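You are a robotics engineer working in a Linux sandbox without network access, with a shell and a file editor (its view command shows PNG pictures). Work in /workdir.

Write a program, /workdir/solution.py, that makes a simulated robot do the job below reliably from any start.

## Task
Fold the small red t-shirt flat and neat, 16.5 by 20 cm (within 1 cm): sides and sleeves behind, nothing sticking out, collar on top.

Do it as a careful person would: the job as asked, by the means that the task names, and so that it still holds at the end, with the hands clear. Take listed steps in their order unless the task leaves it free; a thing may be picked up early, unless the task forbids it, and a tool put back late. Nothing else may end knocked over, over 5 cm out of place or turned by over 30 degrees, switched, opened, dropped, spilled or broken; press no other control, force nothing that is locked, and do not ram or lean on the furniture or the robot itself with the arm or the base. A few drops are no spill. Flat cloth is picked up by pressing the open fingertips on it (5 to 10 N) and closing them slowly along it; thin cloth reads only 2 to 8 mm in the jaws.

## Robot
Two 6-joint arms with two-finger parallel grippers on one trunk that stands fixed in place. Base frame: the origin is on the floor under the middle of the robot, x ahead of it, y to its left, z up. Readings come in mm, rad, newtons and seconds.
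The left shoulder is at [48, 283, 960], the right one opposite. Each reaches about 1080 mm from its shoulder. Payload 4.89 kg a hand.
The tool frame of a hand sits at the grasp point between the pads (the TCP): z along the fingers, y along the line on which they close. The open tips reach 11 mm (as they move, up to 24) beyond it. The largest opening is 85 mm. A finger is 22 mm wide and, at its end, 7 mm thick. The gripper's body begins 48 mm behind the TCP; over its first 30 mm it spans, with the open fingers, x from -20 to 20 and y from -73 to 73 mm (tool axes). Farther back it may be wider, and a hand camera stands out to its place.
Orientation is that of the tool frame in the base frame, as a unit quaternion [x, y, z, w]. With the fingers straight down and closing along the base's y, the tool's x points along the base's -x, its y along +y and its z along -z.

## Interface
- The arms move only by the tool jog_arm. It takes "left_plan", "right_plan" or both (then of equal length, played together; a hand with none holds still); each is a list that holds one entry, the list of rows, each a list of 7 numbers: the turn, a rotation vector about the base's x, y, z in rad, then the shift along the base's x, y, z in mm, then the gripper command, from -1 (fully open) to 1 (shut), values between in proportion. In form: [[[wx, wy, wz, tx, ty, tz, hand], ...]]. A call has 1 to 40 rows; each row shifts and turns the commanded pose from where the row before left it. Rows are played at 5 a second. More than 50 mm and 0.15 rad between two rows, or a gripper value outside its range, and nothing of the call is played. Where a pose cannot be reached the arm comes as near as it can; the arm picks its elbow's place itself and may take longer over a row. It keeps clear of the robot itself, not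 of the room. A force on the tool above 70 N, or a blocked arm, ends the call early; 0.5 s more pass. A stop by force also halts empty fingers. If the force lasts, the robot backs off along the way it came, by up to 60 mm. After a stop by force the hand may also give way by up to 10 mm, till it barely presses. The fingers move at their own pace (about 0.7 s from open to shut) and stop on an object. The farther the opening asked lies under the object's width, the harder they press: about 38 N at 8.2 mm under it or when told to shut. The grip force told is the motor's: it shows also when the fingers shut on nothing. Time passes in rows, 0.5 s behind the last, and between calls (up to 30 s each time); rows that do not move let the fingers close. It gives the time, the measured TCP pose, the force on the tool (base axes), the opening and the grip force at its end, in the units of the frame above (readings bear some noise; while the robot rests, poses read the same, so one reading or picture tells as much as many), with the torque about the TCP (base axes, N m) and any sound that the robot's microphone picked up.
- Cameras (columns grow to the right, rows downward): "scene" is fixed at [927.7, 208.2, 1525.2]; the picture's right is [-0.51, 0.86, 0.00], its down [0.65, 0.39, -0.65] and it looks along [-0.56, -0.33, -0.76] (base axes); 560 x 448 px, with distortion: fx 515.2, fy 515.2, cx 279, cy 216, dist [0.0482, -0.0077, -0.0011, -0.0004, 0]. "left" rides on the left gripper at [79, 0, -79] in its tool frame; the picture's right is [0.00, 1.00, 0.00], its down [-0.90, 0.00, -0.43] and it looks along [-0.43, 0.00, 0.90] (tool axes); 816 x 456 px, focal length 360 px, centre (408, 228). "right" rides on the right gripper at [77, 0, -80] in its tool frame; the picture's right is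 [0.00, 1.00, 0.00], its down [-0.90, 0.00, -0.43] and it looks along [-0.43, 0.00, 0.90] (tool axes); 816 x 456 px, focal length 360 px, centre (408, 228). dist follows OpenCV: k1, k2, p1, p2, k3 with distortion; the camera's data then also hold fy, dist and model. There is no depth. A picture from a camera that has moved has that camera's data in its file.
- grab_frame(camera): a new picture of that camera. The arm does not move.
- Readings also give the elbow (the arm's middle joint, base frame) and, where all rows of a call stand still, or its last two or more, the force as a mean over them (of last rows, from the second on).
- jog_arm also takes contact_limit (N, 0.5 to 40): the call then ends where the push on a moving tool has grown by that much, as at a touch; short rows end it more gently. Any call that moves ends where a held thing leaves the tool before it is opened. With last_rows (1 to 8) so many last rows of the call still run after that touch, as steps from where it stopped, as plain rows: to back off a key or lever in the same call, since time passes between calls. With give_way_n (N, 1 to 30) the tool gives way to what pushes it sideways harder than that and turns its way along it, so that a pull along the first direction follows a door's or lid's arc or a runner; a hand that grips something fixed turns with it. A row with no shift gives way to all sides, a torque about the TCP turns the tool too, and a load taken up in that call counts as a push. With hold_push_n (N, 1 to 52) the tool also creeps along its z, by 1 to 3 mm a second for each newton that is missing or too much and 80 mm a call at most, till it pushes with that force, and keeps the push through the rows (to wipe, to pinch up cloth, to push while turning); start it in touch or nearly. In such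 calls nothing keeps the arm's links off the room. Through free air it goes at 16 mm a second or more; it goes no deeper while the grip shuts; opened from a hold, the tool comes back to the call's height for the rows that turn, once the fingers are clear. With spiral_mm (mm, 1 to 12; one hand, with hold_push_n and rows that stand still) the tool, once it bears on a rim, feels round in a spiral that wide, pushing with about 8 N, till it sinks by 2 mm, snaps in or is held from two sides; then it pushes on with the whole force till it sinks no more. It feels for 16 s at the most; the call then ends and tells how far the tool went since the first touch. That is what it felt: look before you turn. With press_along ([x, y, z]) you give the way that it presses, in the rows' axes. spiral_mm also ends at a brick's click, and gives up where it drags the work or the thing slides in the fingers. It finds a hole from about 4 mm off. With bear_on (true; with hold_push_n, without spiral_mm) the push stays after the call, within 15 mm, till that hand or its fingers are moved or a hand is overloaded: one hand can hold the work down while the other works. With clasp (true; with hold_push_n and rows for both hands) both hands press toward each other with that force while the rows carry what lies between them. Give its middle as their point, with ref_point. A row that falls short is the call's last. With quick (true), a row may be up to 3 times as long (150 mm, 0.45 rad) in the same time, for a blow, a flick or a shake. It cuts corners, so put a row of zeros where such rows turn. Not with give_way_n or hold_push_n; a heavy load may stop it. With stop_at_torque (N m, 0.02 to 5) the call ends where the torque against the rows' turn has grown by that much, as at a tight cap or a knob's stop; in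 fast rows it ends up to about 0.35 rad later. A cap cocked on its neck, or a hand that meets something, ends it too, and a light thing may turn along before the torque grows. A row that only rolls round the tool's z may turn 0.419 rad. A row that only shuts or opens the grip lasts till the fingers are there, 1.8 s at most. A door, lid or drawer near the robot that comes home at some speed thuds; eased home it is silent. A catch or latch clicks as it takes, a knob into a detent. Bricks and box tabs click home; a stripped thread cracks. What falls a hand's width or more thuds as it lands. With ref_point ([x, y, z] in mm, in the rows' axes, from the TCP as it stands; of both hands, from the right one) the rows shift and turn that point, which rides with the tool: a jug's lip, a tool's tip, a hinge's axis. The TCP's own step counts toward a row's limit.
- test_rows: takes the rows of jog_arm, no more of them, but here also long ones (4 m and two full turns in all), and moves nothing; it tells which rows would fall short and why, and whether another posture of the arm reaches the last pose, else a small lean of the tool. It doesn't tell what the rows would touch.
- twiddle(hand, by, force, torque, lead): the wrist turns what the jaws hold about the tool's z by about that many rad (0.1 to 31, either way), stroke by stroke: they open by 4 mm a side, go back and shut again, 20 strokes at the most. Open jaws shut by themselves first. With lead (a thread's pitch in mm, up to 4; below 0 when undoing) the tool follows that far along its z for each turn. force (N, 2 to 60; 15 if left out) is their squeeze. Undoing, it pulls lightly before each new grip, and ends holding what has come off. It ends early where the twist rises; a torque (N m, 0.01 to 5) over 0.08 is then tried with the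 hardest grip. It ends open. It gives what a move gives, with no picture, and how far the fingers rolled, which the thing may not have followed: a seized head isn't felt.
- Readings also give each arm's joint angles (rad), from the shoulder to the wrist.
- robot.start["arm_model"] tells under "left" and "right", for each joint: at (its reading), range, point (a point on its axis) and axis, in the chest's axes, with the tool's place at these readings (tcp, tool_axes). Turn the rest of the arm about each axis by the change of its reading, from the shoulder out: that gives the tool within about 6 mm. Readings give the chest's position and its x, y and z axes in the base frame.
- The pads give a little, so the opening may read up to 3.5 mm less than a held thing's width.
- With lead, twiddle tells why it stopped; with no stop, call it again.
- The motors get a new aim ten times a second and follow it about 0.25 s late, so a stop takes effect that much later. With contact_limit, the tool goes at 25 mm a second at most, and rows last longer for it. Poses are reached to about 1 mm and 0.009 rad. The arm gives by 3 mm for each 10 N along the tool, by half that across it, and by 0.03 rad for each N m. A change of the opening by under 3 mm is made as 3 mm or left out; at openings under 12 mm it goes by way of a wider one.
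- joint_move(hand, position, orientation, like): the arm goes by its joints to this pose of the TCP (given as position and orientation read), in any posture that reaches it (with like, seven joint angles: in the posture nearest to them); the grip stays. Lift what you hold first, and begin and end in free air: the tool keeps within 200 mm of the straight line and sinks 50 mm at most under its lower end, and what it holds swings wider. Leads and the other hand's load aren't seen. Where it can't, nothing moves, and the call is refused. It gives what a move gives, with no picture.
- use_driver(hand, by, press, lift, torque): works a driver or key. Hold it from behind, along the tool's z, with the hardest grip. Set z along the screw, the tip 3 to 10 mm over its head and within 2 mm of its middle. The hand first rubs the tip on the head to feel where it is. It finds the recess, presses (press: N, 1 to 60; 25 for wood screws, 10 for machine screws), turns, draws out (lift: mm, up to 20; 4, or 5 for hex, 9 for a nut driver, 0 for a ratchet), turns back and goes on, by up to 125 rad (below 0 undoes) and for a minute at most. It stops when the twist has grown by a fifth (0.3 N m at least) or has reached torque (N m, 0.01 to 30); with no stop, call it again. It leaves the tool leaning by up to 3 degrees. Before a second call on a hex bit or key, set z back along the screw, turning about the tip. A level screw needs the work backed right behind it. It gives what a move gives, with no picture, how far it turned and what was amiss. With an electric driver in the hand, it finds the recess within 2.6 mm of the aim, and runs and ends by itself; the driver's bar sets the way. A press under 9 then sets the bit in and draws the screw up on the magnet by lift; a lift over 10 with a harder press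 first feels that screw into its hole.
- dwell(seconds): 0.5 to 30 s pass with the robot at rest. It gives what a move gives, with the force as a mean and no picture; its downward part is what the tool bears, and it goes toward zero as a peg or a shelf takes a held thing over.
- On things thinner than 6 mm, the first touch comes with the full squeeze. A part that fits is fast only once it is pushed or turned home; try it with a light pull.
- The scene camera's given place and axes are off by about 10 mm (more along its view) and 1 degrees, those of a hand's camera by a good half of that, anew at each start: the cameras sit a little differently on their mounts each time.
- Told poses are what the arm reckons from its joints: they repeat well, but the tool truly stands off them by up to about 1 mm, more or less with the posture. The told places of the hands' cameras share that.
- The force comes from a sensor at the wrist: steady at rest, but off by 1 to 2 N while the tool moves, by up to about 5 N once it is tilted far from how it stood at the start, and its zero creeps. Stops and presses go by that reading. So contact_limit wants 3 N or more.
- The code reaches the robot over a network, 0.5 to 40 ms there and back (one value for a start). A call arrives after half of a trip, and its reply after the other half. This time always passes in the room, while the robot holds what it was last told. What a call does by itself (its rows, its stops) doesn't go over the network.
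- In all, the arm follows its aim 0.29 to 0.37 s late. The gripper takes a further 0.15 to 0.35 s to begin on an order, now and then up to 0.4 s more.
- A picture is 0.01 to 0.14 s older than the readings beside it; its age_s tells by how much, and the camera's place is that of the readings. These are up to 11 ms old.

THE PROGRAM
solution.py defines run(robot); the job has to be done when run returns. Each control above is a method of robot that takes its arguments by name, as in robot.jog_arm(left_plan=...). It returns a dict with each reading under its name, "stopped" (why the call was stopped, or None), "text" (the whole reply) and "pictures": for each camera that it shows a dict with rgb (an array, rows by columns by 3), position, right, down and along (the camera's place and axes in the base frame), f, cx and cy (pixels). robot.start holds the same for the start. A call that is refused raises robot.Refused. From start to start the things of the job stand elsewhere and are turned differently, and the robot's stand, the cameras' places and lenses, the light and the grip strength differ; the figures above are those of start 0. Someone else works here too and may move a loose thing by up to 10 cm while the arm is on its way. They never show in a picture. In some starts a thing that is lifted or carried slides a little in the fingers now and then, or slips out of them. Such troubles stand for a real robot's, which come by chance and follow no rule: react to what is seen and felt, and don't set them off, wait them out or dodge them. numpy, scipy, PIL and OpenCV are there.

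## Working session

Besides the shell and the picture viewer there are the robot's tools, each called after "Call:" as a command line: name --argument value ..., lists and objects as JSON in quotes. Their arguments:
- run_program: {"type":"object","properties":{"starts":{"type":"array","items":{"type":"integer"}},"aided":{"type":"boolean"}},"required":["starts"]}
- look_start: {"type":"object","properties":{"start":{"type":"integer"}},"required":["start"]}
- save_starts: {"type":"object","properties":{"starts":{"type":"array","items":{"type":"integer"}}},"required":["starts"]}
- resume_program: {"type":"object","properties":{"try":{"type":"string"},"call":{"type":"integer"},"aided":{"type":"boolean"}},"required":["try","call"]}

Start 0 reads:
clock: 0.0
left_position: [503.0, 246.6, 1081.3]
left_orientation: [0.001, 1.0, 0.0, 0.0]
left_force: [0.0, 0.0, 0.0]
left_ft_torque: [0.0, 0.0, 0.0]
left_opening: 85.3
left_grasp_force: 0.0
left_joint angles: [0.087, -0.072, 0.0, 1.798, 1.724, 1.571, 0.087]
left_elbow: [29.0, 416.1, 1384.2]
right_position: [668.1, -298.1, 1046.8]
right_orientation: [0.001, 1.0, 0.0, 0.0]
right_force: [0.0, 0.0, 0.0]
right_ft_torque: [0.0, 0.0, 0.0]
right_opening: 85.3
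right_grasp_force: 0.2
right_joint angles: [-0.019, 0.29, 0.0, 1.482, 1.772, 1.571, -0.019]
right_elbow: [182.0, -414.8, 1367.0]
chest position: [-0.1, 0.0, 960.0]
chest axes: [[1.0, -0.0004, 0.0], [0.0004, 1.0, 0.0], [0.0, 0.0, 1.0]]
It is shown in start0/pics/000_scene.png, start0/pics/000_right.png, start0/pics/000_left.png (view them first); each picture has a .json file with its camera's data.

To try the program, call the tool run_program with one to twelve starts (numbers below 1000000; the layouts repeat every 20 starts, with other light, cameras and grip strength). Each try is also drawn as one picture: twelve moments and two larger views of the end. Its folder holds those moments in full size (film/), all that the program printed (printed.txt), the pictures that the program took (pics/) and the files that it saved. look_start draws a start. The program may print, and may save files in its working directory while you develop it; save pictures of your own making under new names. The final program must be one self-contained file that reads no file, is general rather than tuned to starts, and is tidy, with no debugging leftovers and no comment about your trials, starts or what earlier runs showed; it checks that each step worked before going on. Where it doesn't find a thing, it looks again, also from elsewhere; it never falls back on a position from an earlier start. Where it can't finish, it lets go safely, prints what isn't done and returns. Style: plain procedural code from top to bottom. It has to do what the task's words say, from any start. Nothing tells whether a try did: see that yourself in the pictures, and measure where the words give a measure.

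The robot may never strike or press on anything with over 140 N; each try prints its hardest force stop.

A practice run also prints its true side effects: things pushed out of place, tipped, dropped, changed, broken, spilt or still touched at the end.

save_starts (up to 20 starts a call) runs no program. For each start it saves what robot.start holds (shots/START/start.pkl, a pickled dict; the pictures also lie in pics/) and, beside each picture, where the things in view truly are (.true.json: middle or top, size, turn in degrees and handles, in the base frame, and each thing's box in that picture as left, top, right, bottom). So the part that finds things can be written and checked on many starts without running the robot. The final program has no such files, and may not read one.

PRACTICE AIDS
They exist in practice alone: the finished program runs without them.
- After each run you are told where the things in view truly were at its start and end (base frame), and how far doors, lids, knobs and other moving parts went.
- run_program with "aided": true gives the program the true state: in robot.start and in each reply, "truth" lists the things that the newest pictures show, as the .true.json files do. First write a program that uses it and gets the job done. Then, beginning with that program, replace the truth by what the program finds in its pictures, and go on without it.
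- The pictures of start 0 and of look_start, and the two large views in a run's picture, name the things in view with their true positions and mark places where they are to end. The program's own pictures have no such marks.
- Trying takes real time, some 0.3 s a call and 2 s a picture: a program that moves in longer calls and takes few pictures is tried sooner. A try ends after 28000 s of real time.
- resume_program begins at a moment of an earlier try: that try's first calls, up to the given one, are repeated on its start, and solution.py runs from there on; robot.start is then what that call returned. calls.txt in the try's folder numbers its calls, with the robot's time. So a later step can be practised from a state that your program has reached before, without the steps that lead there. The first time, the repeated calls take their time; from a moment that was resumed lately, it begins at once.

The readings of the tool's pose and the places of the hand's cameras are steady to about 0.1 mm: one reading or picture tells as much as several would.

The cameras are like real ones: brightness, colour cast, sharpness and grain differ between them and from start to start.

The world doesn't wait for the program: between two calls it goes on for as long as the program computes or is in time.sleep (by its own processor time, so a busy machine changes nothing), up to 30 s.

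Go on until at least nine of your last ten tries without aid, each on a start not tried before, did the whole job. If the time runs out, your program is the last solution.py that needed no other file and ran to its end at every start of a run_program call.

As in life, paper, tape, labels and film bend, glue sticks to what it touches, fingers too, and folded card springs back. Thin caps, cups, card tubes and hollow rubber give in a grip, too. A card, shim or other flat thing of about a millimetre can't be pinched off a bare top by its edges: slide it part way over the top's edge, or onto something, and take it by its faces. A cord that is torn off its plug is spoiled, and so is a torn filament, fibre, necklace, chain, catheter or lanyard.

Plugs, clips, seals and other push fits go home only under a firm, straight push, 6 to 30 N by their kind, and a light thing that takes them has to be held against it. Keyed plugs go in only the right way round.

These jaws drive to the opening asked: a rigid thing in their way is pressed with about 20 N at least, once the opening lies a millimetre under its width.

```bash
cd /workdir; ls -laR . | head -50; for f in start0/pics/*.json; do echo $f; cat $f; echo; done; nproc; free -g; python3 -V
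```

```text
.:
total 16
drwxr-xr-x  4 agent agent 4096 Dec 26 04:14 .
drwxr-xr-x 22 root  root  4096 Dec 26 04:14 ..
drwxr-xr-x  2 agent agent 4096 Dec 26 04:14 pics
drwxr-xr-x  3 agent agent 4096 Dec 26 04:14 start0

./pics:
total 8
drwxr-xr-x 2 agent agent 4096 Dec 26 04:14 .
drwxr-xr-x 4 agent agent 4096 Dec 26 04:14 ..

./start0:
total 12
drwxr-xr-x 3 agent agent 4096 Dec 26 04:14 .
drwxr-xr-x 4 agent agent 4096 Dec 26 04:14 ..
drwxr-xr-x 2 agent agent 4096 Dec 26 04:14 pics

./start0/pics:
total 1320
drwxr-xr-x 2 agent agent   4096 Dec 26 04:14 .
drwxr-xr-x 3 agent agent   4096 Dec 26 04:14 ..
-rw-r--r-- 1 agent agent    193 Jan  1  1970 000_left.json
-rw-r--r-- 1 agent agent 471095 Jan  1  1970 000_left.png
-rw-r--r-- 1 agent agent    194 Jan  1  1970 000_right.json
-rw-r--r-- 1 agent agent 463730 Jan  1  1970 000_right.png
-rw-r--r-- 1 agent agent    276 Jan  1  1970 000_scene.json
-rw-r--r-- 1 agent agent 386419 Jan  1  1970 000_scene.png
start0/pics/000_left.json
{"position": [425.0, 247.1, 1160.8], "right": [0.0012, 1.0, -0.0012], "down": [0.9033, -0.0007, 0.429], "along": [0.429, -0.0016, -0.9033], "f": 360.0, "cx": 408.0, "cy": 228.0, "age_s": 0.043}
start0/pics/000_right.json
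{"position": [591.6, -297.9, 1126.4], "right": [0.0012, 1.0, -0.0013], "down": [0.903, -0.0005, 0.4296], "along": [0.4296, -0.0017, -0.903], "f": 360.0, "cx": 408.0, "cy": 228.0, "age_s": 0.036}
start0/pics/000_scene.json
{"position": [927.7, 208.2, 1525.2], "right": [-0.5138, 0.8579, 0.0], "down": [0.6518, 0.3904, -0.6502], "along": [-0.5578, -0.3341, -0.7597], "f": 515.2, "cx": 279.0, "cy": 216.0, "fy": 515.2, "dist": [0.0482, -0.0077, -0.0011, -0.0004, 0], "model": "radial", "age_s": 0.019}
2
               total        used        free      shared  buff/cache   available
Mem:               3           0           3           0           0           3
Swap:              0           0           0
Python 3.13.15
```

View /workdir/start0/pics/000_scene.png

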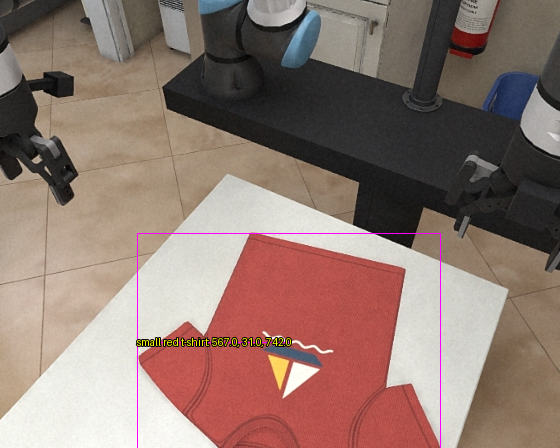

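View /workdir/start0/pics/000_right.png

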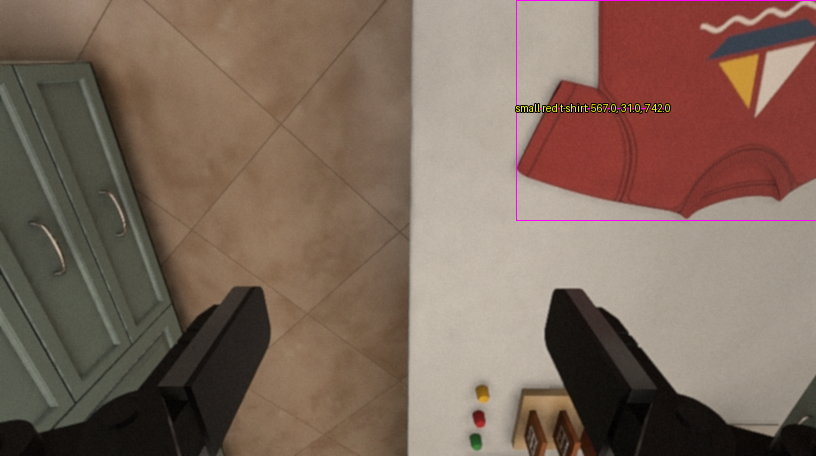

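View /workdir/start0/pics/000_left.png

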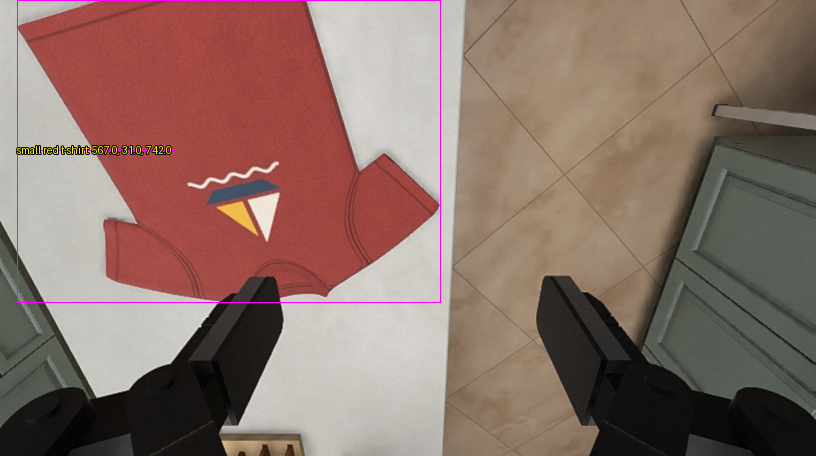

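Call:
save_starts --starts '[0,1,2,3,4,5,6,7,8,9,10,11,12,13,14,15,16,17,18,19]'

```text
shots/0: start.pkl, pics/000_scene.true.json, pics/000_right.true.json, pics/000_left.true.json
shots/1: start.pkl, pics/000_scene.true.json, pics/000_right.true.json, pics/000_left.true.json
shots/2: start.pkl, pics/000_scene.true.json, pics/000_right.true.json, pics/000_left.true.json
shots/3: start.pkl, pics/000_scene.true.json, pics/000_right.true.json, pics/000_left.true.json
shots/4: start.pkl, pics/000_scene.true.json, pics/000_right.true.json, pics/000_left.true.json
shots/5: start.pkl, pics/000_scene.true.json, pics/000_right.true.json, pics/000_left.true.json
shots/6: start.pkl, pics/000_scene.true.json, pics/000_right.true.json, pics/000_left.true.json
shots/7: start.pkl, pics/000_scene.true.json, pics/000_right.true.json, pics/000_left.true.json
shots/8: start.pkl, pics/000_scene.true.json, pics/000_right.true.json, pics/000_left.true.json
shots/9: start.pkl, pics/000_scene.true.json, pics/000_right.true.json, pics/000_left.true.json
shots/10: start.pkl, pics/000_scene.true.json, pics/000_right.true.json, pics/000_left.true.json
shots/11: start.pkl, pics/000_scene.true.json, pics/000_right.true.json, pics/000_left.true.json
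shots/12: start.pkl, pics/000_scene.true.json, pics/000_right.true.json, pics/000_left.true.json
shots/13: start.pkl, pics/000_scene.true.json, pics/000_right.true.json, pics/000_left.true.json
shots/14: start.pkl, pics/000_scene.true.json, pics/000_right.true.json, pics/000_left.true.json
shots/15: start.pkl, pics/000_scene.true.json, pics/000_right.true.json, pics/000_left.true.json
shots/16: start.pkl, pics/000_scene.true.json, pics/000_right.true.json, pics/000_left.true.json
shots/17: start.pkl, pics/000_scene.true.json, pics/000_right.true.json, pics/000_left.true.json
shots/18: start.pkl, pics/000_scene.true.json, pics/000_right.true.json, pics/000_left.true.json
shots/19: start.pkl, pics/000_scene.true.json, pics/000_right.true.json, pics/000_left.true.json
```

Call:
look_start --start 1

```text
clock: 0.0
left_position: [632.7, 99.5, 990.8]
left_orientation: [0.0, 1.0, 0.0, 0.0]
left_force: [0.0, 0.0, 0.0]
left_ft_torque: [0.0, 0.0, 0.0]
left_opening: 85.3
left_grasp_force: 0.0
left_joint angles: [0.304, 0.407, 0.0, 1.468, 1.874, 1.571, 0.304]
left_elbow: [217.9, 362.9, 1350.0]
right_position: [583.6, -337.8, 1010.6]
right_orientation: [0.0, 1.0, 0.001, 0.0]
right_force: [0.0, 0.0, 0.0]
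right_ft_torque: [0.0, 0.0, 0.0]
right_opening: 85.3
right_grasp_force: 0.2
right_joint angles: [-0.099, 0.101, 0.0, 1.806, 1.908, 1.569, -0.099]
right_elbow: [103.9, -416.9, 1383.0]
chest position: [0.1, -0.0, 960.2]
chest axes: [[1.0, -0.0004, 0.0], [0.0004, 1.0, 0.0], [0.0, 0.0, 1.0]]
pictures: runs/002_start1/pics/000_scene.png, runs/002_start1/pics/000_right.png, runs/002_start1/pics/000_left.png
```

```bash
cd /workdir; ls shots/0 shots/0/pics; for i in $(seq 0 19); do cat shots/$i/pics/000_scene.true.json; echo; done; python3 -c "
import pickle
s=pickle.load(open('shots/0/start.pkl','rb'))
for k,v in s.items():
    if k=='pictures':
        for c,p in v.items(): print(c,{a:(b if a!='rgb' else b.shape) for a,b in p.items()})
    else: print(k,':',v)
"
python3 -c "
import numpy as np,cv2
for cam in ['scene','left','right']:
    ims=[cv2.imread(f'shots/{i}/pics/000_{cam}.png') for i in range(20)]
    h,w=ims[0].shape[:2]; s=400/w
    ims=[cv2.putText(cv2.resize(m,(400,int(h*s)),interpolation=cv2.INTER_AREA),str(i),(5,25),0,0.9,(0,255,255),2) for i,m in enumerate(ims)]
    cv2.imwrite(f'pics/m_{cam}.png',np.vstack([np.hstack(ims[r*4:r*4+4]) for r in range(5)]))
"; pip list 2>/dev/null
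```

```text
shots/0:
pics
start.pkl

shots/0/pics:
000_left.json
000_left.png
000_left.true.json
000_right.json
000_right.png
000_right.true.json
000_scene.json
000_scene.png
000_scene.true.json
{"time_s": 0.0, "things": [{"name": "small red t-shirt", "centre": [567.0, 31.0, 742.0], "corners": [[401.0, -162.0, 742.0], [717.0, -171.0, 743.0], [613.0, 278.0, 743.0], [333.0, 132.0, 742.0]], "top_z": 749.0, "own_corners": [[333.0, 132.0, 742.0], [401.0, -162.0, 742.0], [717.0, -171.0, 743.0], [613.0, 278.0, 743.0]], "lies_open": 1.0, "neck": [742.0, 71.0, 742.0], "box": [137, 233, 440, 451]}]}
{"time_s": 0.0, "things": [{"name": "small red t-shirt", "centre": [596.0, -98.0, 742.0], "corners": [[391.0, -249.0, 742.0], [697.0, -328.0, 743.0], [696.0, 132.0, 743.0], [390.0, 52.0, 742.0]], "top_z": 749.0, "own_corners": [[390.0, 52.0, 742.0], [391.0, -249.0, 742.0], [697.0, -328.0, 743.0], [696.0, 132.0, 743.0]], "lies_open": 1.0, "neck": [776.0, -98.0, 742.0], "box": [154, 214, 479, 450]}]}
{"time_s": 0.0, "things": [{"name": "small red t-shirt", "centre": [473.0, -41.0, 742.0], "corners": [[272.0, -197.0, 742.0], [580.0, -268.0, 743.0], [567.0, 192.0, 743.0], [264.0, 104.0, 742.0]], "top_z": 749.0, "own_corners": [[264.0, 104.0, 742.0], [272.0, -197.0, 742.0], [580.0, -268.0, 743.0], [567.0, 192.0, 743.0]], "lies_open": 1.0, "neck": [653.0, -36.0, 742.0], "box": [112, 196, 381, 390]}, {"name": "yellow gumdrop", "centre": [950.0, -185.0, 750.0], "size": [20.0, 20.0, 21.0], "yaw": 0.0, "tilt": 0, "foot_top_z": [740.0, 761.0]}, {"name": "red gumdrop", "centre": [1005.0, -185.0, 750.0], "size": [20.0, 20.0, 21.0], "yaw": 0.0, "tilt": 0, "foot_top_z": [740.0, 761.0]}, {"name": "gingerbread side", "centre": [1010.0, -108.0, 775.0], "size": [70.0, 8.0, 63.0], "yaw": 0.0, "tilt": 0,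 "foot_top_z": [744.0, 807.0]}, {"name": "gingerbread side", "centre": [1010.0, -63.0, 775.0], "size": [70.0, 8.0, 63.0], "yaw": 0.0, "tilt": 0, "foot_top_z": [744.0, 807.0]}, {"name": "door gable", "centre": [1010.0, -19.0, 792.0], "size": [132.0, 11.0, 95.0], "yaw": 0.0, "tilt": 0, "foot_top_z": [744.0, 839.0]}, {"name": "wall rack", "centre": [1010.0, -40.0, 747.0], "size": [124.0, 170.0, 14.0], "yaw": 0.0, "tilt": 0, "foot_top_z": [740.0, 754.0]}]}
{"time_s": 0.0, "things": [{"name": "small red t-shirt", "centre": [489.0, 60.0, 742.0], "corners": [[329.0, -138.0, 742.0], [645.0, -137.0, 743.0], [528.0, 308.0, 743.0], [252.0, 154.0, 742.0]], "top_z": 749.0, "own_corners": [[252.0, 154.0, 742.0], [329.0, -138.0, 742.0], [645.0, -137.0, 743.0], [528.0, 308.0, 743.0]], "lies_open": 1.0, "neck": [663.0, 106.0, 742.0], "box": [116, 215, 465, 450]}]}
{"time_s": 0.0, "things": [{"name": "small red t-shirt", "centre": [488.0, 40.0, 742.0], "corners": [[308.0, -140.0, 742.0], [622.0, -173.0, 743.0], [553.0, 282.0, 743.0], [262.0, 157.0, 742.0]], "top_z": 749.0, "own_corners": [[262.0, 157.0, 742.0], [308.0, -140.0, 742.0], [622.0, -173.0, 743.0], [553.0, 282.0, 743.0]], "lies_open": 1.0, "neck": [666.0, 67.0, 742.0], "box": [188, 237, 452, 390]}]}
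{"time_s": 0.0, "things": [{"name": "small red t-shirt", "centre": [496.0, 41.0, 742.0], "corners": [[307.0, -129.0, 742.0], [619.0, -178.0, 743.0], [573.0, 280.0, 743.0], [277.0, 171.0, 742.0]], "top_z": 749.0, "own_corners": [[277.0, 171.0, 742.0], [307.0, -129.0, 742.0], [619.0, -178.0, 743.0], [573.0, 280.0, 743.0]], "lies_open": 1.0, "neck": [675.0, 59.0, 742.0], "box": [111, 250, 423, 451]}]}
{"time_s": 0.0, "things": [{"name": "small red t-shirt", "centre": [487.0, 9.0, 742.0], "corners": [[570.0, -228.0, 743.0], [605.0, 231.0, 743.0], [294.0, 175.0, 742.0], [271.0, -125.0, 742.0]], "top_z": 749.0, "own_corners": [[294.0, 175.0, 742.0], [271.0, -125.0, 742.0], [570.0, -228.0, 743.0], [605.0, 231.0, 743.0]], "lies_open": 1.0, "neck": [666.0, -4.0, 742.0], "box": [187, 233, 442, 436]}, {"name": "yellow gumdrop", "centre": [950.0, -185.0, 750.0], "size": [20.0, 20.0, 21.0], "yaw": 0.0, "tilt": 0, "foot_top_z": [740.0, 761.0]}, {"name": "red gumdrop", "centre": [1005.0, -185.0, 750.0], "size": [20.0, 20.0, 21.0], "yaw": 0.0, "tilt": 0, "foot_top_z": [740.0, 761.0]}]}
{"time_s": 0.0, "things": [{"name": "small red t-shirt", "centre": [547.0, 98.0, 742.0], "corners": [[422.0, -124.0, 742.0], [734.0, -71.0, 743.0], [545.0, 349.0, 743.0], [299.0, 151.0, 742.0]], "top_z": 749.0, "own_corners": [[299.0, 151.0, 742.0], [422.0, -124.0, 742.0], [734.0, -71.0, 743.0], [545.0, 349.0, 743.0]], "lies_open": 1.0, "neck": [712.0, 172.0, 742.0], "box": [92, 195, 388, 450]}, {"name": "yellow gumdrop", "centre": [1000.0, -85.0, 750.0], "size": [20.0, 20.0, 21.0], "yaw": 0.0, "tilt": 0, "foot_top_z": [740.0, 761.0]}]}
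{"time_s": 0.0, "things": [{"name": "small red t-shirt", "centre": [500.0, -15.0, 742.0], "corners": [[586.0, -251.0, 743.0], [615.0, 209.0, 743.0], [305.0, 149.0, 742.0], [286.0, -151.0, 742.0]], "top_z": 749.0, "own_corners": [[305.0, 149.0, 742.0], [286.0, -151.0, 742.0], [586.0, -251.0, 743.0], [615.0, 209.0, 743.0]], "lies_open": 1.0, "neck": [680.0, -26.0, 742.0], "box": [95, 237, 416, 451]}]}
{"time_s": 0.0, "things": [{"name": "small red t-shirt", "centre": [480.0, -66.0, 742.0], "corners": [[290.0, -234.0, 742.0], [602.0, -285.0, 743.0], [559.0, 173.0, 743.0], [262.0, 65.0, 742.0]], "top_z": 749.0, "own_corners": [[262.0, 65.0, 742.0], [290.0, -234.0, 742.0], [602.0, -285.0, 743.0], [559.0, 173.0, 743.0]], "lies_open": 1.0, "neck": [659.0, -49.0, 742.0], "box": [134, 224, 361, 405]}]}
{"time_s": 0.0, "things": [{"name": "small red t-shirt", "centre": [552.0, 120.0, 742.0], "corners": [[348.0, -32.0, 742.0], [655.0, -110.0, 743.0], [651.0, 351.0, 743.0], [346.0, 269.0, 742.0]], "top_z": 749.0, "own_corners": [[346.0, 269.0, 742.0], [348.0, -32.0, 742.0], [655.0, -110.0, 743.0], [651.0, 351.0, 743.0]], "lies_open": 1.0, "neck": [732.0, 121.0, 742.0], "box": [117, 251, 421, 437]}]}
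{"time_s": 0.0, "things": [{"name": "small red t-shirt", "centre": [466.0, -1.0, 742.0], "corners": [[289.0, -184.0, 742.0], [604.0, -212.0, 743.0], [527.0, 242.0, 743.0], [239.0, 113.0, 742.0]], "top_z": 749.0, "own_corners": [[239.0, 113.0, 742.0], [289.0, -184.0, 742.0], [604.0, -212.0, 743.0], [527.0, 242.0, 743.0]], "lies_open": 1.0, "neck": [643.0, 29.0, 742.0], "box": [81, 203, 362, 395]}]}
{"time_s": 0.0, "things": [{"name": "small red t-shirt", "centre": [559.0, -101.0, 742.0], "corners": [[628.0, -342.0, 743.0], [689.0, 114.0, 743.0], [376.0, 76.0, 742.0], [336.0, -223.0, 742.0]], "top_z": 749.0, "own_corners": [[376.0, 76.0, 742.0], [336.0, -223.0, 742.0], [628.0, -342.0, 743.0], [689.0, 114.0, 743.0]], "lies_open": 1.0, "neck": [737.0, -124.0, 742.0], "box": [185, 242, 445, 450]}]}
{"time_s": 0.0, "things": [{"name": "small red t-shirt", "centre": [465.0, -23.0, 742.0], "corners": [[276.0, -193.0, 743.0], [588.0, -241.0, 743.0], [542.0, 217.0, 743.0], [246.0, 107.0, 742.0]], "top_z": 749.0, "own_corners": [[246.0, 107.0, 742.0], [276.0, -193.0, 743.0], [588.0, -241.0, 743.0], [542.0, 217.0, 743.0]], "lies_open": 1.0, "neck": [644.0, -4.0, 742.0], "box": [132, 247, 477, 451]}]}
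{"time_s": 0.0, "things": [{"name": "small red t-shirt", "centre": [550.0, 126.0, 742.0], "corners": [[379.0, -62.0, 742.0], [694.0, -80.0, 743.0], [603.0, 371.0, 743.0], [319.0, 233.0, 742.0]], "top_z": 749.0, "own_corners": [[319.0, 233.0, 742.0], [379.0, -62.0, 742.0], [694.0, -80.0, 743.0], [603.0, 371.0, 743.0]], "lies_open": 1.0, "neck": [726.0, 161.0, 742.0], "box": [151, 250, 405, 429]}]}
{"time_s": 0.0, "things": [{"name": "small red t-shirt", "centre": [465.0, -25.0, 742.0], "corners": [[542.0, -264.0, 743.0], [588.0, 194.0, 743.0], [276.0, 146.0, 742.0], [246.0, -154.0, 742.0]], "top_z": 749.0, "own_corners": [[276.0, 146.0, 742.0], [246.0, -154.0, 742.0], [542.0, -264.0, 743.0], [588.0, 194.0, 743.0]], "lies_open": 1.0, "neck": [644.0, -43.0, 742.0], "box": [110, 242, 406, 445]}]}
{"time_s": 0.0, "things": [{"name": "small red t-shirt", "centre": [444.0, 24.0, 742.0], "corners": [[257.0, -148.0, 743.0], [569.0, -193.0, 743.0], [519.0, 264.0, 743.0], [224.0, 152.0, 742.0]], "top_z": 749.0, "own_corners": [[224.0, 152.0, 742.0], [257.0, -148.0, 743.0], [569.0, -193.0, 743.0], [519.0, 264.0, 743.0]], "lies_open": 1.0, "neck": [623.0, 44.0, 742.0], "box": [32, 242, 378, 451]}, {"name": "window gable", "centre": [1010.0, 77.0, 792.0], "size": [132.0, 8.0, 95.0], "yaw": 0.0, "tilt": 0, "foot_top_z": [744.0, 839.0]}]}
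{"time_s": 0.0, "things": [{"name": "small red t-shirt", "centre": [572.0, 34.0, 742.0], "corners": [[638.0, -208.0, 743.0], [705.0, 247.0, 743.0], [391.0, 213.0, 742.0], [347.0, -85.0, 742.0]], "top_z": 749.0, "own_corners": [[391.0, 213.0, 742.0], [347.0, -85.0, 742.0], [638.0, -208.0, 743.0], [705.0, 247.0, 743.0]], "lies_open": 1.0, "neck": [750.0, 8.0, 742.0], "box": [129, 233, 367, 417]}]}
{"time_s": 0.0, "things": [{"name": "small red t-shirt", "centre": [455.0, -12.0, 742.0], "corners": [[297.0, -211.0, 742.0], [613.0, -208.0, 743.0], [493.0, 237.0, 743.0], [218.0, 80.0, 742.0]], "top_z": 749.0, "own_corners": [[218.0, 80.0, 742.0], [297.0, -211.0, 742.0], [613.0, -208.0, 743.0], [493.0, 237.0, 743.0]], "lies_open": 1.0, "neck": [629.0, 35.0, 742.0], "box": [95, 253, 476, 451]}, {"name": "yellow gumdrop", "centre": [950.0, -185.0, 750.0], "size": [20.0, 20.0, 21.0], "yaw": 0.0, "tilt": 0, "foot_top_z": [740.0, 761.0]}]}
{"time_s": 0.0, "things": [{"name": "small red t-shirt", "centre": [495.0, 19.0, 742.0], "corners": [[337.0, -180.0, 742.0], [653.0, -177.0, 743.0], [533.0, 268.0, 743.0], [259.0, 111.0, 742.0]], "top_z": 749.0, "own_corners": [[259.0, 111.0, 742.0], [337.0, -180.0, 742.0], [653.0, -177.0, 743.0], [533.0, 268.0, 743.0]], "lies_open": 1.0, "neck": [670.0, 66.0, 742.0], "box": [96, 234, 373, 437]}]}
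stopped : None
text : clock: 0.0
left_position: [503.0, 246.6, 1081.3]
left_orientation: [0.001, 1.0, 0.0, 0.0]
left_force: [0.0, 0.0, 0.0]
left_ft_torque: [0.0, 0.0, 0.0]
left_opening: 85.3
left_grasp_force: 0.0
left_joint angles: [0.087, -0.072, 0.0, 1.798, 1.724, 1.571, 0.087]
left_elbow: [29.0, 416.1, 1384.2]
right_position: [668.1, -298.1, 1046.8]
right_orientation: [0.001, 1.0, 0.0, 0.0]
right_force: [0.0, 0.0, 0.0]
right_ft_torque: [0.0, 0.0, 0.0]
right_opening: 85.3
right_grasp_force: 0.2
right_joint angles: [-0.019, 0.29, 0.0, 1.482, 1.772, 1.571, -0.019]
right_elbow: [182.0, -414.8, 1367.0]
chest position: [-0.1, 0.0, 960.0]
chest axes: [[1.0, -0.0004, 0.0], [0.0004, 1.0, 0.0], [0.0, 0.0, 1.0]]
clock : 0.0
left_position : [503.0, 246.6, 1081.3]
left_orientation : [0.001, 1.0, 0.0, 0.0]
left_force : [0.0, 0.0, 0.0]
left_ft_torque : [0.0, 0.0, 0.0]
left_opening : 85.3
left_grasp_force : 0.0
left_joint angles : [0.087, -0.072, 0.0, 1.798, 1.724, 1.571, 0.087]
left_elbow : [29.0, 416.1, 1384.2]
right_position : [668.1, -298.1, 1046.8]
right_orientation : [0.001, 1.0, 0.0, 0.0]
right_force : [0.0, 0.0, 0.0]
right_ft_torque : [0.0, 0.0, 0.0]
right_opening : 85.3
right_grasp_force : 0.2
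right_joint angles : [-0.019, 0.29, 0.0, 1.482, 1.772, 1.571, -0.019]
right_elbow : [182.0, -414.8, 1367.0]
chest position : [-0.1, 0.0, 960.0]
chest axes : [[1.0, -0.0004, 0.0], [0.0004, 1.0, 0.0], [0.0, 0.0, 1.0]]
scene {'position': array([ 927.7,  208.2, 1525.2]), 'right': array([-0.5138,  0.8579,  0.    ]), 'down': array([ 0.6518,  0.3904, -0.6502]), 'along': array([-0.5578, -0.3341, -0.7597]), 'f': 515.2, 'cx': 279.0, 'cy': 216.0, 'fy': 515.2, 'dist': array([ 0.0482, -0.0077, -0.0011, -0.0004,  0.    ]), 'model': 'radial', 'age_s': 0.019, 'rgb': (448, 560, 3)}
right {'position': array([ 591.6, -297.9, 1126.4]), 'right': array([ 0.0012,  1.    , -0.0013]), 'down': array([ 9.030e-01, -5.000e-04,  4.296e-01]), 'along': array([ 0.4296, -0.0017, -0.903 ]), 'f': 360.0, 'cx': 408.0, 'cy': 228.0, 'age_s': 0.036, 'rgb': (456, 816, 3)}
left {'position': array([ 425. ,  247.1, 1160.8]), 'right': array([ 0.0012,  1.    , -0.0012]), 'down': array([ 9.033e-01, -7.000e-04,  4.290e-01]), 'along': array([ 0.429 , -0.0016, -0.9033]), 'f': 360.0, 'cx': 408.0, 'cy': 228.0, 'age_s': 0.043, 'rgb': (456, 816, 3)}
arm_model : {'left': {'at': [0.08692, -0.07226, 0.0, 1.79786, 1.72508, 1.57062, 0.08639], 'range': [[-2.96706, 2.96706], [-1.65806, 1.95477], [0.0, 0.0], [0.03491, 2.86234], [-1.15192, 4.76475], [-2.96706, 2.96706], [-3.05433, 3.05433]], 'point': [[60.0, 420.0, 0.0], [48.0, 282.5, 0.0], [48.0, 282.5, 0.0], [28.8, 415.7, 423.9], [414.7, 382.1, 363.5], [403.7, 255.5, 363.5], [503.2, 246.8, 263.4]], 'axis': [[0.0, 0.0, -1.0], [0.0869, 0.9962, 0.0], [0.0, 0.0, 0.0], [0.0869, 0.9962, 0.0], [-0.0869, -0.9962, 0.0], [0.9962, -0.0869, -0.0004], [0.0005, 0.0002, 1.0]], 'slides': [False, False, False, False, False, False, False], 'tcp': [503.2, 246.8, 121.4], 'tool_axes': [[-1.0, 0.0005, 0.0005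], [0.0005, 1.0, -0.0002], [-0.0005, -0.0002, -1.0]]}, 'right': {'at': [-0.01955, 0.29042, 0.0, 1.48144, 1.77186, 1.57115, -0.01885], 'range': [[-2.96706, 2.96706], [-1.65806, 1.95477], [0.0, 0.0], [0.03491, 2.86234], [-1.15192, 4.76475], [-2.96706, 2.96706], [-3.05433, 3.05433]], 'point': [[60.0, -420.0, 0.0], [62.7, -282.0, 0.0], [62.7, -282.0, 0.0], [181.8, -415.4, 407.2], [565.8, -422.9, 328.9], [568.3, -295.9, 328.9], [668.3, -297.9, 228.9]], 'axis': [[0.0, 0.0, 1.0], [0.0195, 0.9998, 0.0], [0.0, 0.0, 0.0], [0.0195, 0.9998, 0.0], [-0.0195, -0.9998, 0.0], [-0.9998, 0.0195, 0.0], [0.0, -0.0003, -1.0]], 'slides': [False, False, False, False, False, False, False], 'tcp': [668.3, -297.9, 86.9], 'tool_axes': [[-1.0, 0.0006, 0.0], [0.0006, 1.0, -0.0003], [0.0, -0.0003, -1.0]]}}
```

View /workdir/pics/m_scene.png

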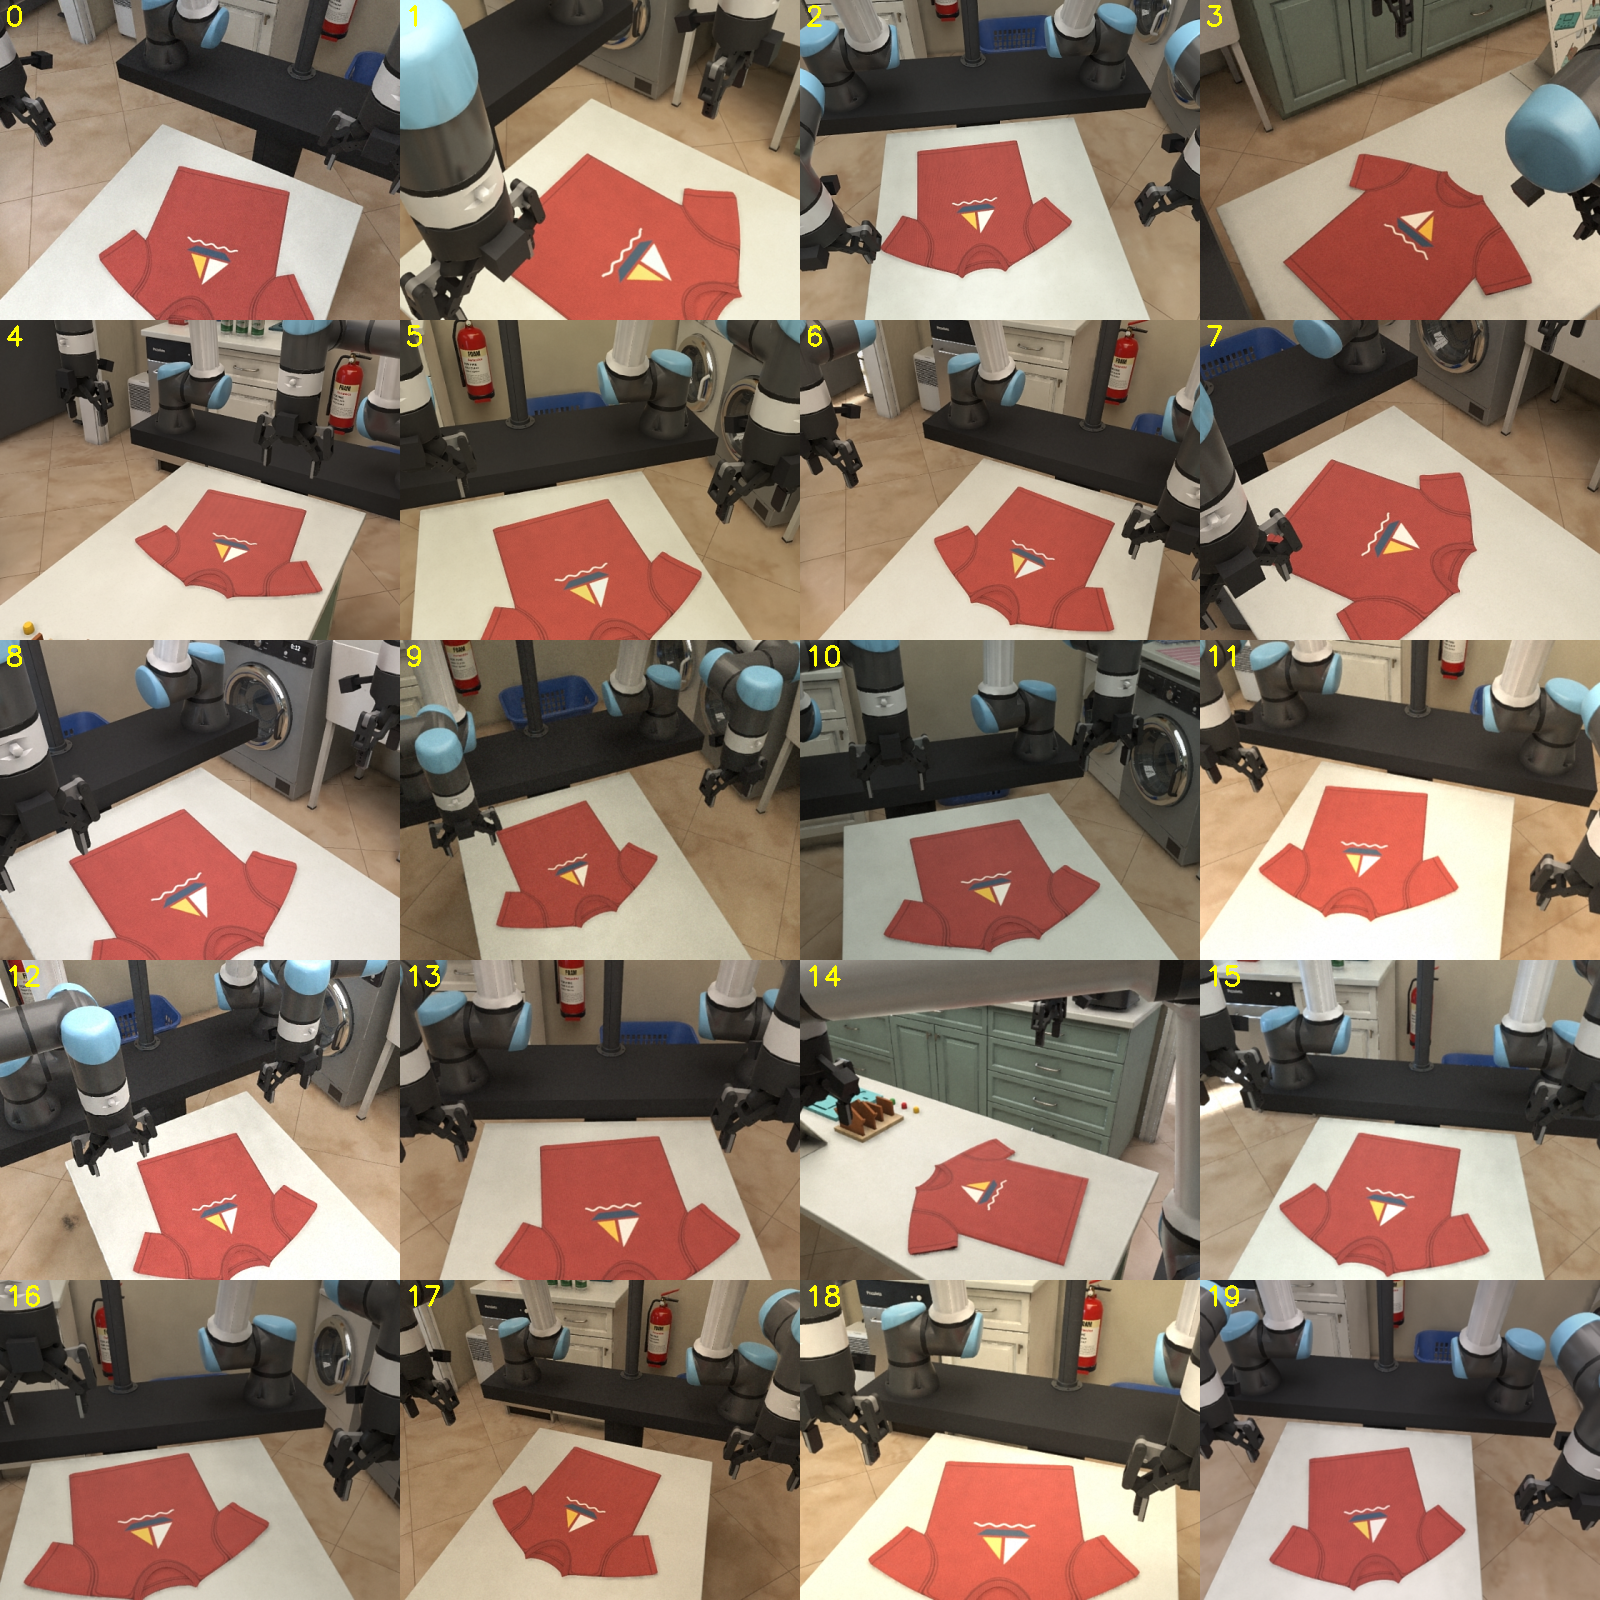

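View /workdir/pics/m_left.png

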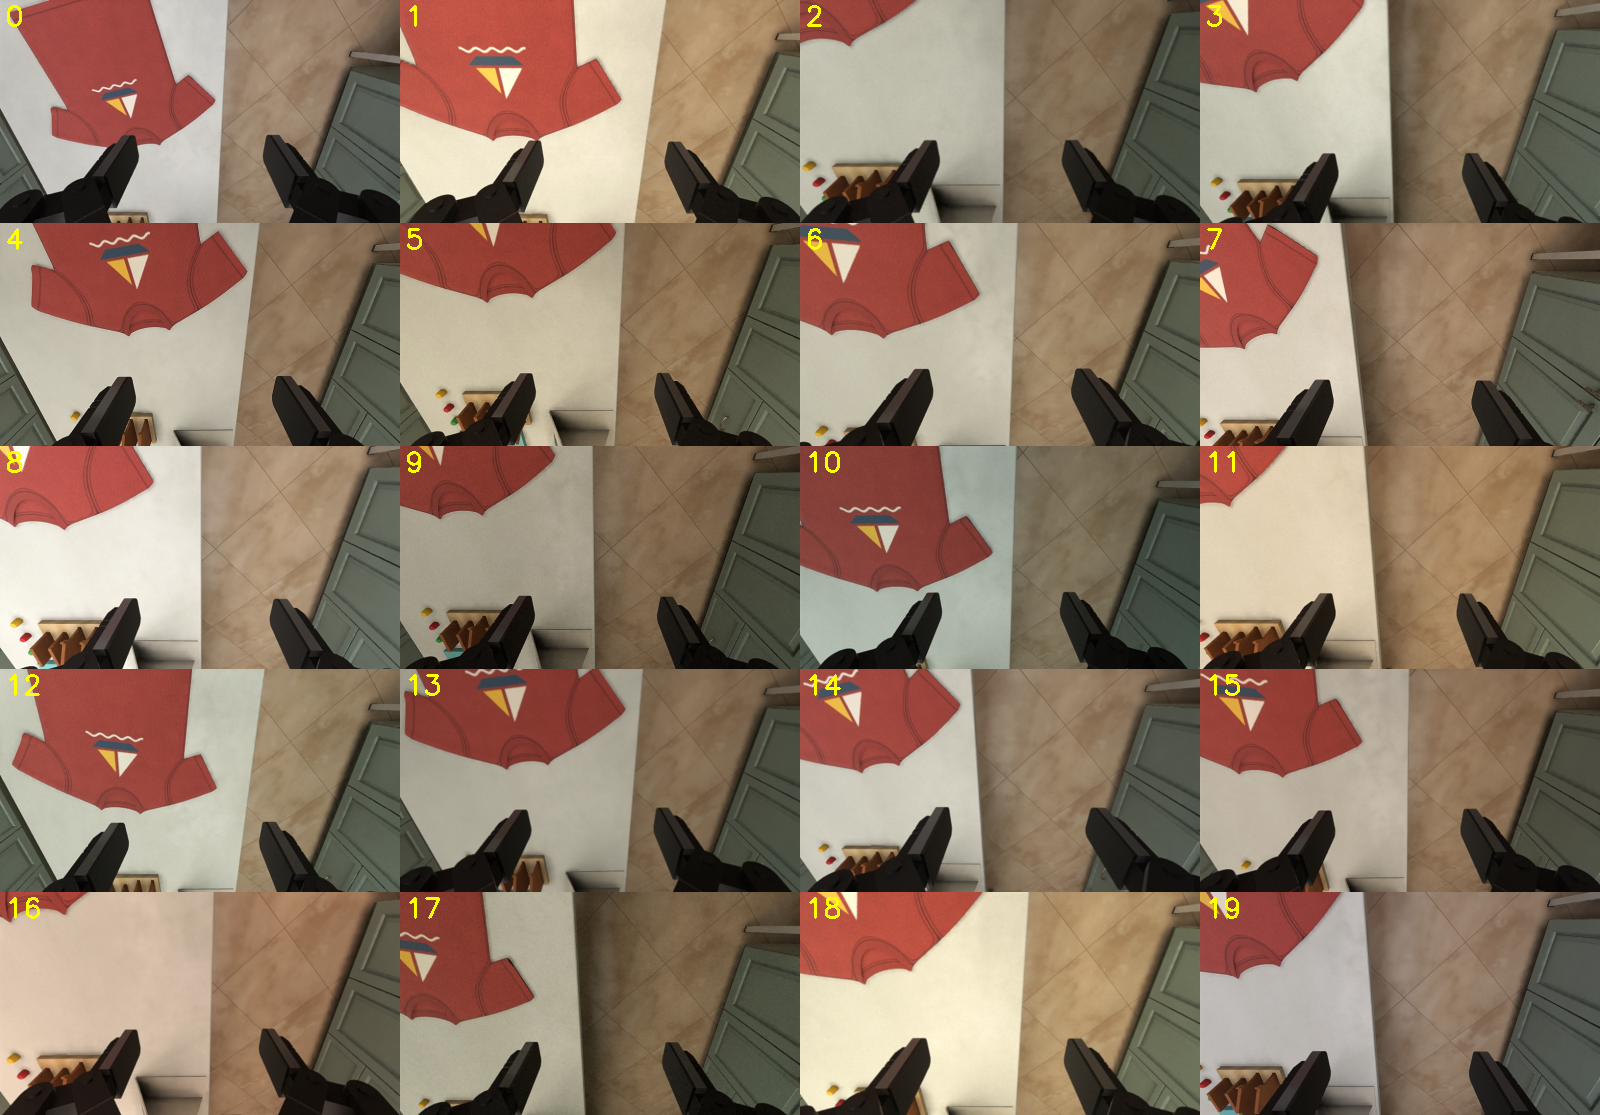

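```bash
mkdir -p /workdir/dev && cd /workdir && cat > dev/lib0.py <<'EOF'
import numpy as np, cv2, time, pickle
from scipy.spatial.transform import Rotation as Rot
HANDS=("left","right")
S={}
def note(r):
    for k,v in r.items():
        if k not in("pictures","text"): S[k]=v
    return r
def pos(h): return np.array(S[h+"_position"],float)
def ori(h): return Rot.from_quat(S[h+"_orientation"])
DOWN=Rot.from_quat([0,1,0,0])
def down(yaw=0.,pitch=0.,roll=0.):
    return Rot.from_euler("z",yaw)*Rot.from_euler("y",pitch)*Rot.from_euler("x",roll)*DOWN
GRIP={"left":-1.,"right":-1.}
def gcmd(mm): return float(np.clip(1-2*mm/85.,-1,1))
def play(robot,paths,**kw):
    """paths: hand -> list of (pos,rot,grip), one a row"""
    rows={}
    for h,path in paths.items():
        p,R=pos(h),ori(h); rr=[]
        for q,Q,g in path:
            rr.append([*map(float,(Q*R.inv()).as_rotvec()),*map(float,np.array(q)-p),float(g)]); p,R=np.array(q,float),Q
        rows[h]=rr; GRIP[h]=path[-1][2]
    n=len(next(iter(rows.values())))
    for i in range(0,n,40):
        t=time.time()
        r=note(robot.jog_arm(**{h+"_plan":[rr[i:i+40]] for h,rr in rows.items()},**kw))
        print("  jog",n,kw,"clock",r["clock"],"real %.1f"%(time.time()-t),"stopped",r["stopped"],{h:(r[h+"_position"],r[h+"_force"],r[h+"_opening"]) for h in rows})
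        if r["stopped"]: break
    return r
def segs(way,step=45.,turn=.13,start=None):
    """way: list of dict hand->(pos,rot,grip)"""
    hs=list(way[0]); cur={h:(pos(h),ori(h)) for h in hs}; out={h:[] for h in hs}
    for w in way:
        st=w.get("step",step)
        n=max(1,*[int(np.ceil(max(np.linalg.norm(np.array(w[h][0])-cur[h][0])/st,(w[h][1]*cur[h][1].inv()).magnitude()/turn))) for h in hs if h!="step"])
        for h in hs:
            p,R=cur[h]; q,Q,g=w[h]; q=np.array(q,float); rv=(Q*R.inv()).as_rotvec()
            out[h]+=[(p+(q-p)*k/n,Rot.from_rotvec(rv*k/n)*R,g) for k in range(1,n+1)]
            cur[h]=(q,Q)
    return out
def go(robot,way,step=45.,**kw):
    if isinstance(way,dict): way=[way]
    return play(robot,segs(way,step),**kw)
EOF
cat > dev/e1.py <<'EOF'
def run(robot):
    r=note(robot.start)
    T=[t for t in r["truth"] if "shirt" in t["name"]][0]; print(T)
    c=np.array(T["centre"]); nk=np.array(T["neck"]); u=(nk-c); u[2]=0; u/=np.linalg.norm(u); v=np.array([-u[1],u[0],0]); yaw=np.arctan2(u[1],u[0])
    r=go(robot,{"left":([c[0]+60,c[1],1130],down(0,-0.3),-1),"right":([450,-450,1050],down(),-1)})
    print(r["text"]); print(r["pictures"].keys())
    r=robot.grab_frame(camera="left"); print(r["text"])
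    hm=(np.array(T["own_corners"][0])+np.array(T["own_corners"][1]))/2
    P={"left":hm+u*25+v*90,"right":hm+u*25-v*90}
    r=go(robot,{h:([*P[h][:2],790],down(yaw),gcmd(50)) for h in HANDS})
    for h in HANDS:
        r=go(robot,{h:([*P[h][:2],740],down(yaw),gcmd(50))},step=5,contact_limit=4); print(r["text"])
    r=play(robot,{h:[(pos(h),ori(h),gcmd(50))]*3+[(pos(h),ori(h),gcmd(w)) for w in np.linspace(50,0,12)]+[(pos(h),ori(h),1)]*3 for h in HANDS},hold_push_n=7); print(r["text"])
    r=go(robot,{h:(pos(h)+[0,0,60],ori(h),1) for h in HANDS},step=15); print(r["text"])
    robot.grab_frame(camera="scene"); robot.grab_frame(camera="left")
    r=go(robot,{h:(pos(h)+u*150+[0,0,200],ori(h),1) for h in HANDS},step=25); print(r["text"])
    robot.grab_frame(camera="scene"); robot.grab_frame(camera="left")
EOF
cat dev/lib0.py dev/e1.py > solution.py
```

```text
(no output)
```

Call:
run_program --starts '[2]' --aided true

```text
start 2: the program ran to its end; ended at 20 s after 12 calls; force stops 0; side effects: kid tee is still touched; picture: runs/003_start2/film.png
truly, at the start (base frame, mm): small red t-shirt middle [473.0, -41.0, 742.0], its own corners (two of the hem, then the upper outer ends) [[264.0, 104.0, 742.0], [272.0, -197.0, 742.0], [580.0, -268.0, 743.0], [567.0, 192.0, 743.0]], the middle of its top edge [653.0, -36.0, 742.0], 100% lying open; yellow gumdrop middle [950.0, -185.0, 750.0], turned 0.0 degrees; red gumdrop middle [1005.0, -185.0, 750.0], turned 0.0 degrees; gingerbread side middle [1010.0, -108.0, 775.0], turned 0.0 degrees; gingerbread side middle [1010.0, -63.0, 775.0], turned 0.0 degrees; door gable middle [1010.0, -19.0, 792.0], turned 0.0 degrees; wall rack middle [1010.0, -40.0, 747.0], turned 0.0 degrees
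truly, at the end (base frame, mm): small red t-shirt middle [495.0, -40.0, 852.0], its own corners (two of the hem, then the upper outer ends) [[411.0, 46.0, 973.0], [420.0, -125.0, 972.0], [492.0, -232.0, 741.0], [482.0, 154.0, 741.0]], the middle of its top edge [598.0, -38.0, 742.0], 46% lying open
0.003, 0.001]
right_force: [-1.4, 8.8, 5.6]
right_mean force: [-0.8, 3.11, 7.41]
right_ft_torque: [0.13, -0.16, 0.01]
right_opening: 4.4
right_grasp_force: 43.9
right_joint angles: [0.508, 0.241, 0.0, 2.525, 2.77, 1.567, 0.478]
right_elbow: [145.1, -364.9, 1372.9]
left joints allow a turn about the tool's z of: [3.665, -2.269]
right joints allow a turn about the tool's z of: [2.443, -3.491]
chest position: [-0.2, -0.0, 959.9]
chest axes: [[1.0, 0.0, 0.0001], [0.0, 1.0, 0.0], [-0.0001, 0.0, 1.0]]
  jog 4 {} clock 17.1 real 9.9 stopped None {'left': ([290.7, 42.1, 823.3], [-0.3, -8.3, -0.5], 4.4), 'right': ([295.7, -133.6, 824.3], [-0.4, 8.6, 0.3], 4.4)}
clock: 17.1
left_position: [290.7, 42.1, 823.3]
left_orientation: [-0.012, 1.0, -0.006, 0.002]
left_force: [-0.3, -8.3, -0.5]
left_ft_torque: [-0.16, -0.06, -0.01]
left_opening: 4.4
left_grasp_force: 43.8
left_joint angles: [0.712, 0.195, 0.0, 2.299, 2.505, 1.564, 0.735]
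left_elbow: [118.0, 360.9, 1376.9]
right_position: [295.7, -133.6, 824.3]
right_orientation: [-0.015, 1.0, 0.002, 0.0]
right_force: [-0.4, 8.6, 0.3]
right_ft_torque: [0.13, -0.05, 0.01]
right_opening: 4.4
right_grasp_force: 43.8
right_joint angles: [0.51, 0.04, 0.0, 2.48, 2.522, 1.567, 0.48]
right_elbow: [71.0, -406.1, 1385.0]
left joints allow a turn about the tool's z of: [3.665, -2.269]
right joints allow a turn about the tool's z of: [2.443, -3.491]
chest position: [-0.2, -0.0, 959.9]
chest axes: [[1.0, 0.0, 0.0001], [0.0, 1.0, 0.0], [-0.0001, 0.0, 1.0]]
  jog 11 {} clock 20.0 real 16.7 stopped None {'left': ([439.9, 46.9, 1022.7], [-0.4, -8.3, -0.2], 4.4), 'right': ([445.2, -129.5, 1023.5], [-0.3, 8.9, -0.6], 4.4)}
clock: 20.0
left_position: [439.9, 46.9, 1022.7]
left_orientation: [-0.011, 1.0, -0.006, 0.001]
left_force: [-0.4, -8.3, -0.2]
left_ft_torque: [-0.2, -0.07, -0.01]
left_opening: 4.4
left_grasp_force: 43.7
left_joint angles: [0.518, 0.093, 0.0, 1.785, 1.887, 1.562, 0.541]
left_elbow: [91.0, 394.1, 1383.1]
right_position: [445.2, -129.5, 1023.5]
right_orientation: [-0.016, 1.0, 0.002, -0.001]
right_force: [-0.3, 8.9, -0.6]
right_ft_torque: [0.1, -0.03, 0.01]
right_opening: 4.4
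right_grasp_force: 43.4
right_joint angles: [0.363, -0.023, 0.0, 1.904, 1.88, 1.566, 0.332]
right_elbow: [48.1, -417.1, 1384.9]
left joints allow a turn about the tool's z of: [3.491, -2.443]
right joints allow a turn about the tool's z of: [2.618, -3.316]
chest position: [-0.1, -0.0, 959.9]
chest axes: [[1.0, 0.0, 0.0], [0.0, 1.0, 0.0], [0.0, 0.0, 1.0]]
```

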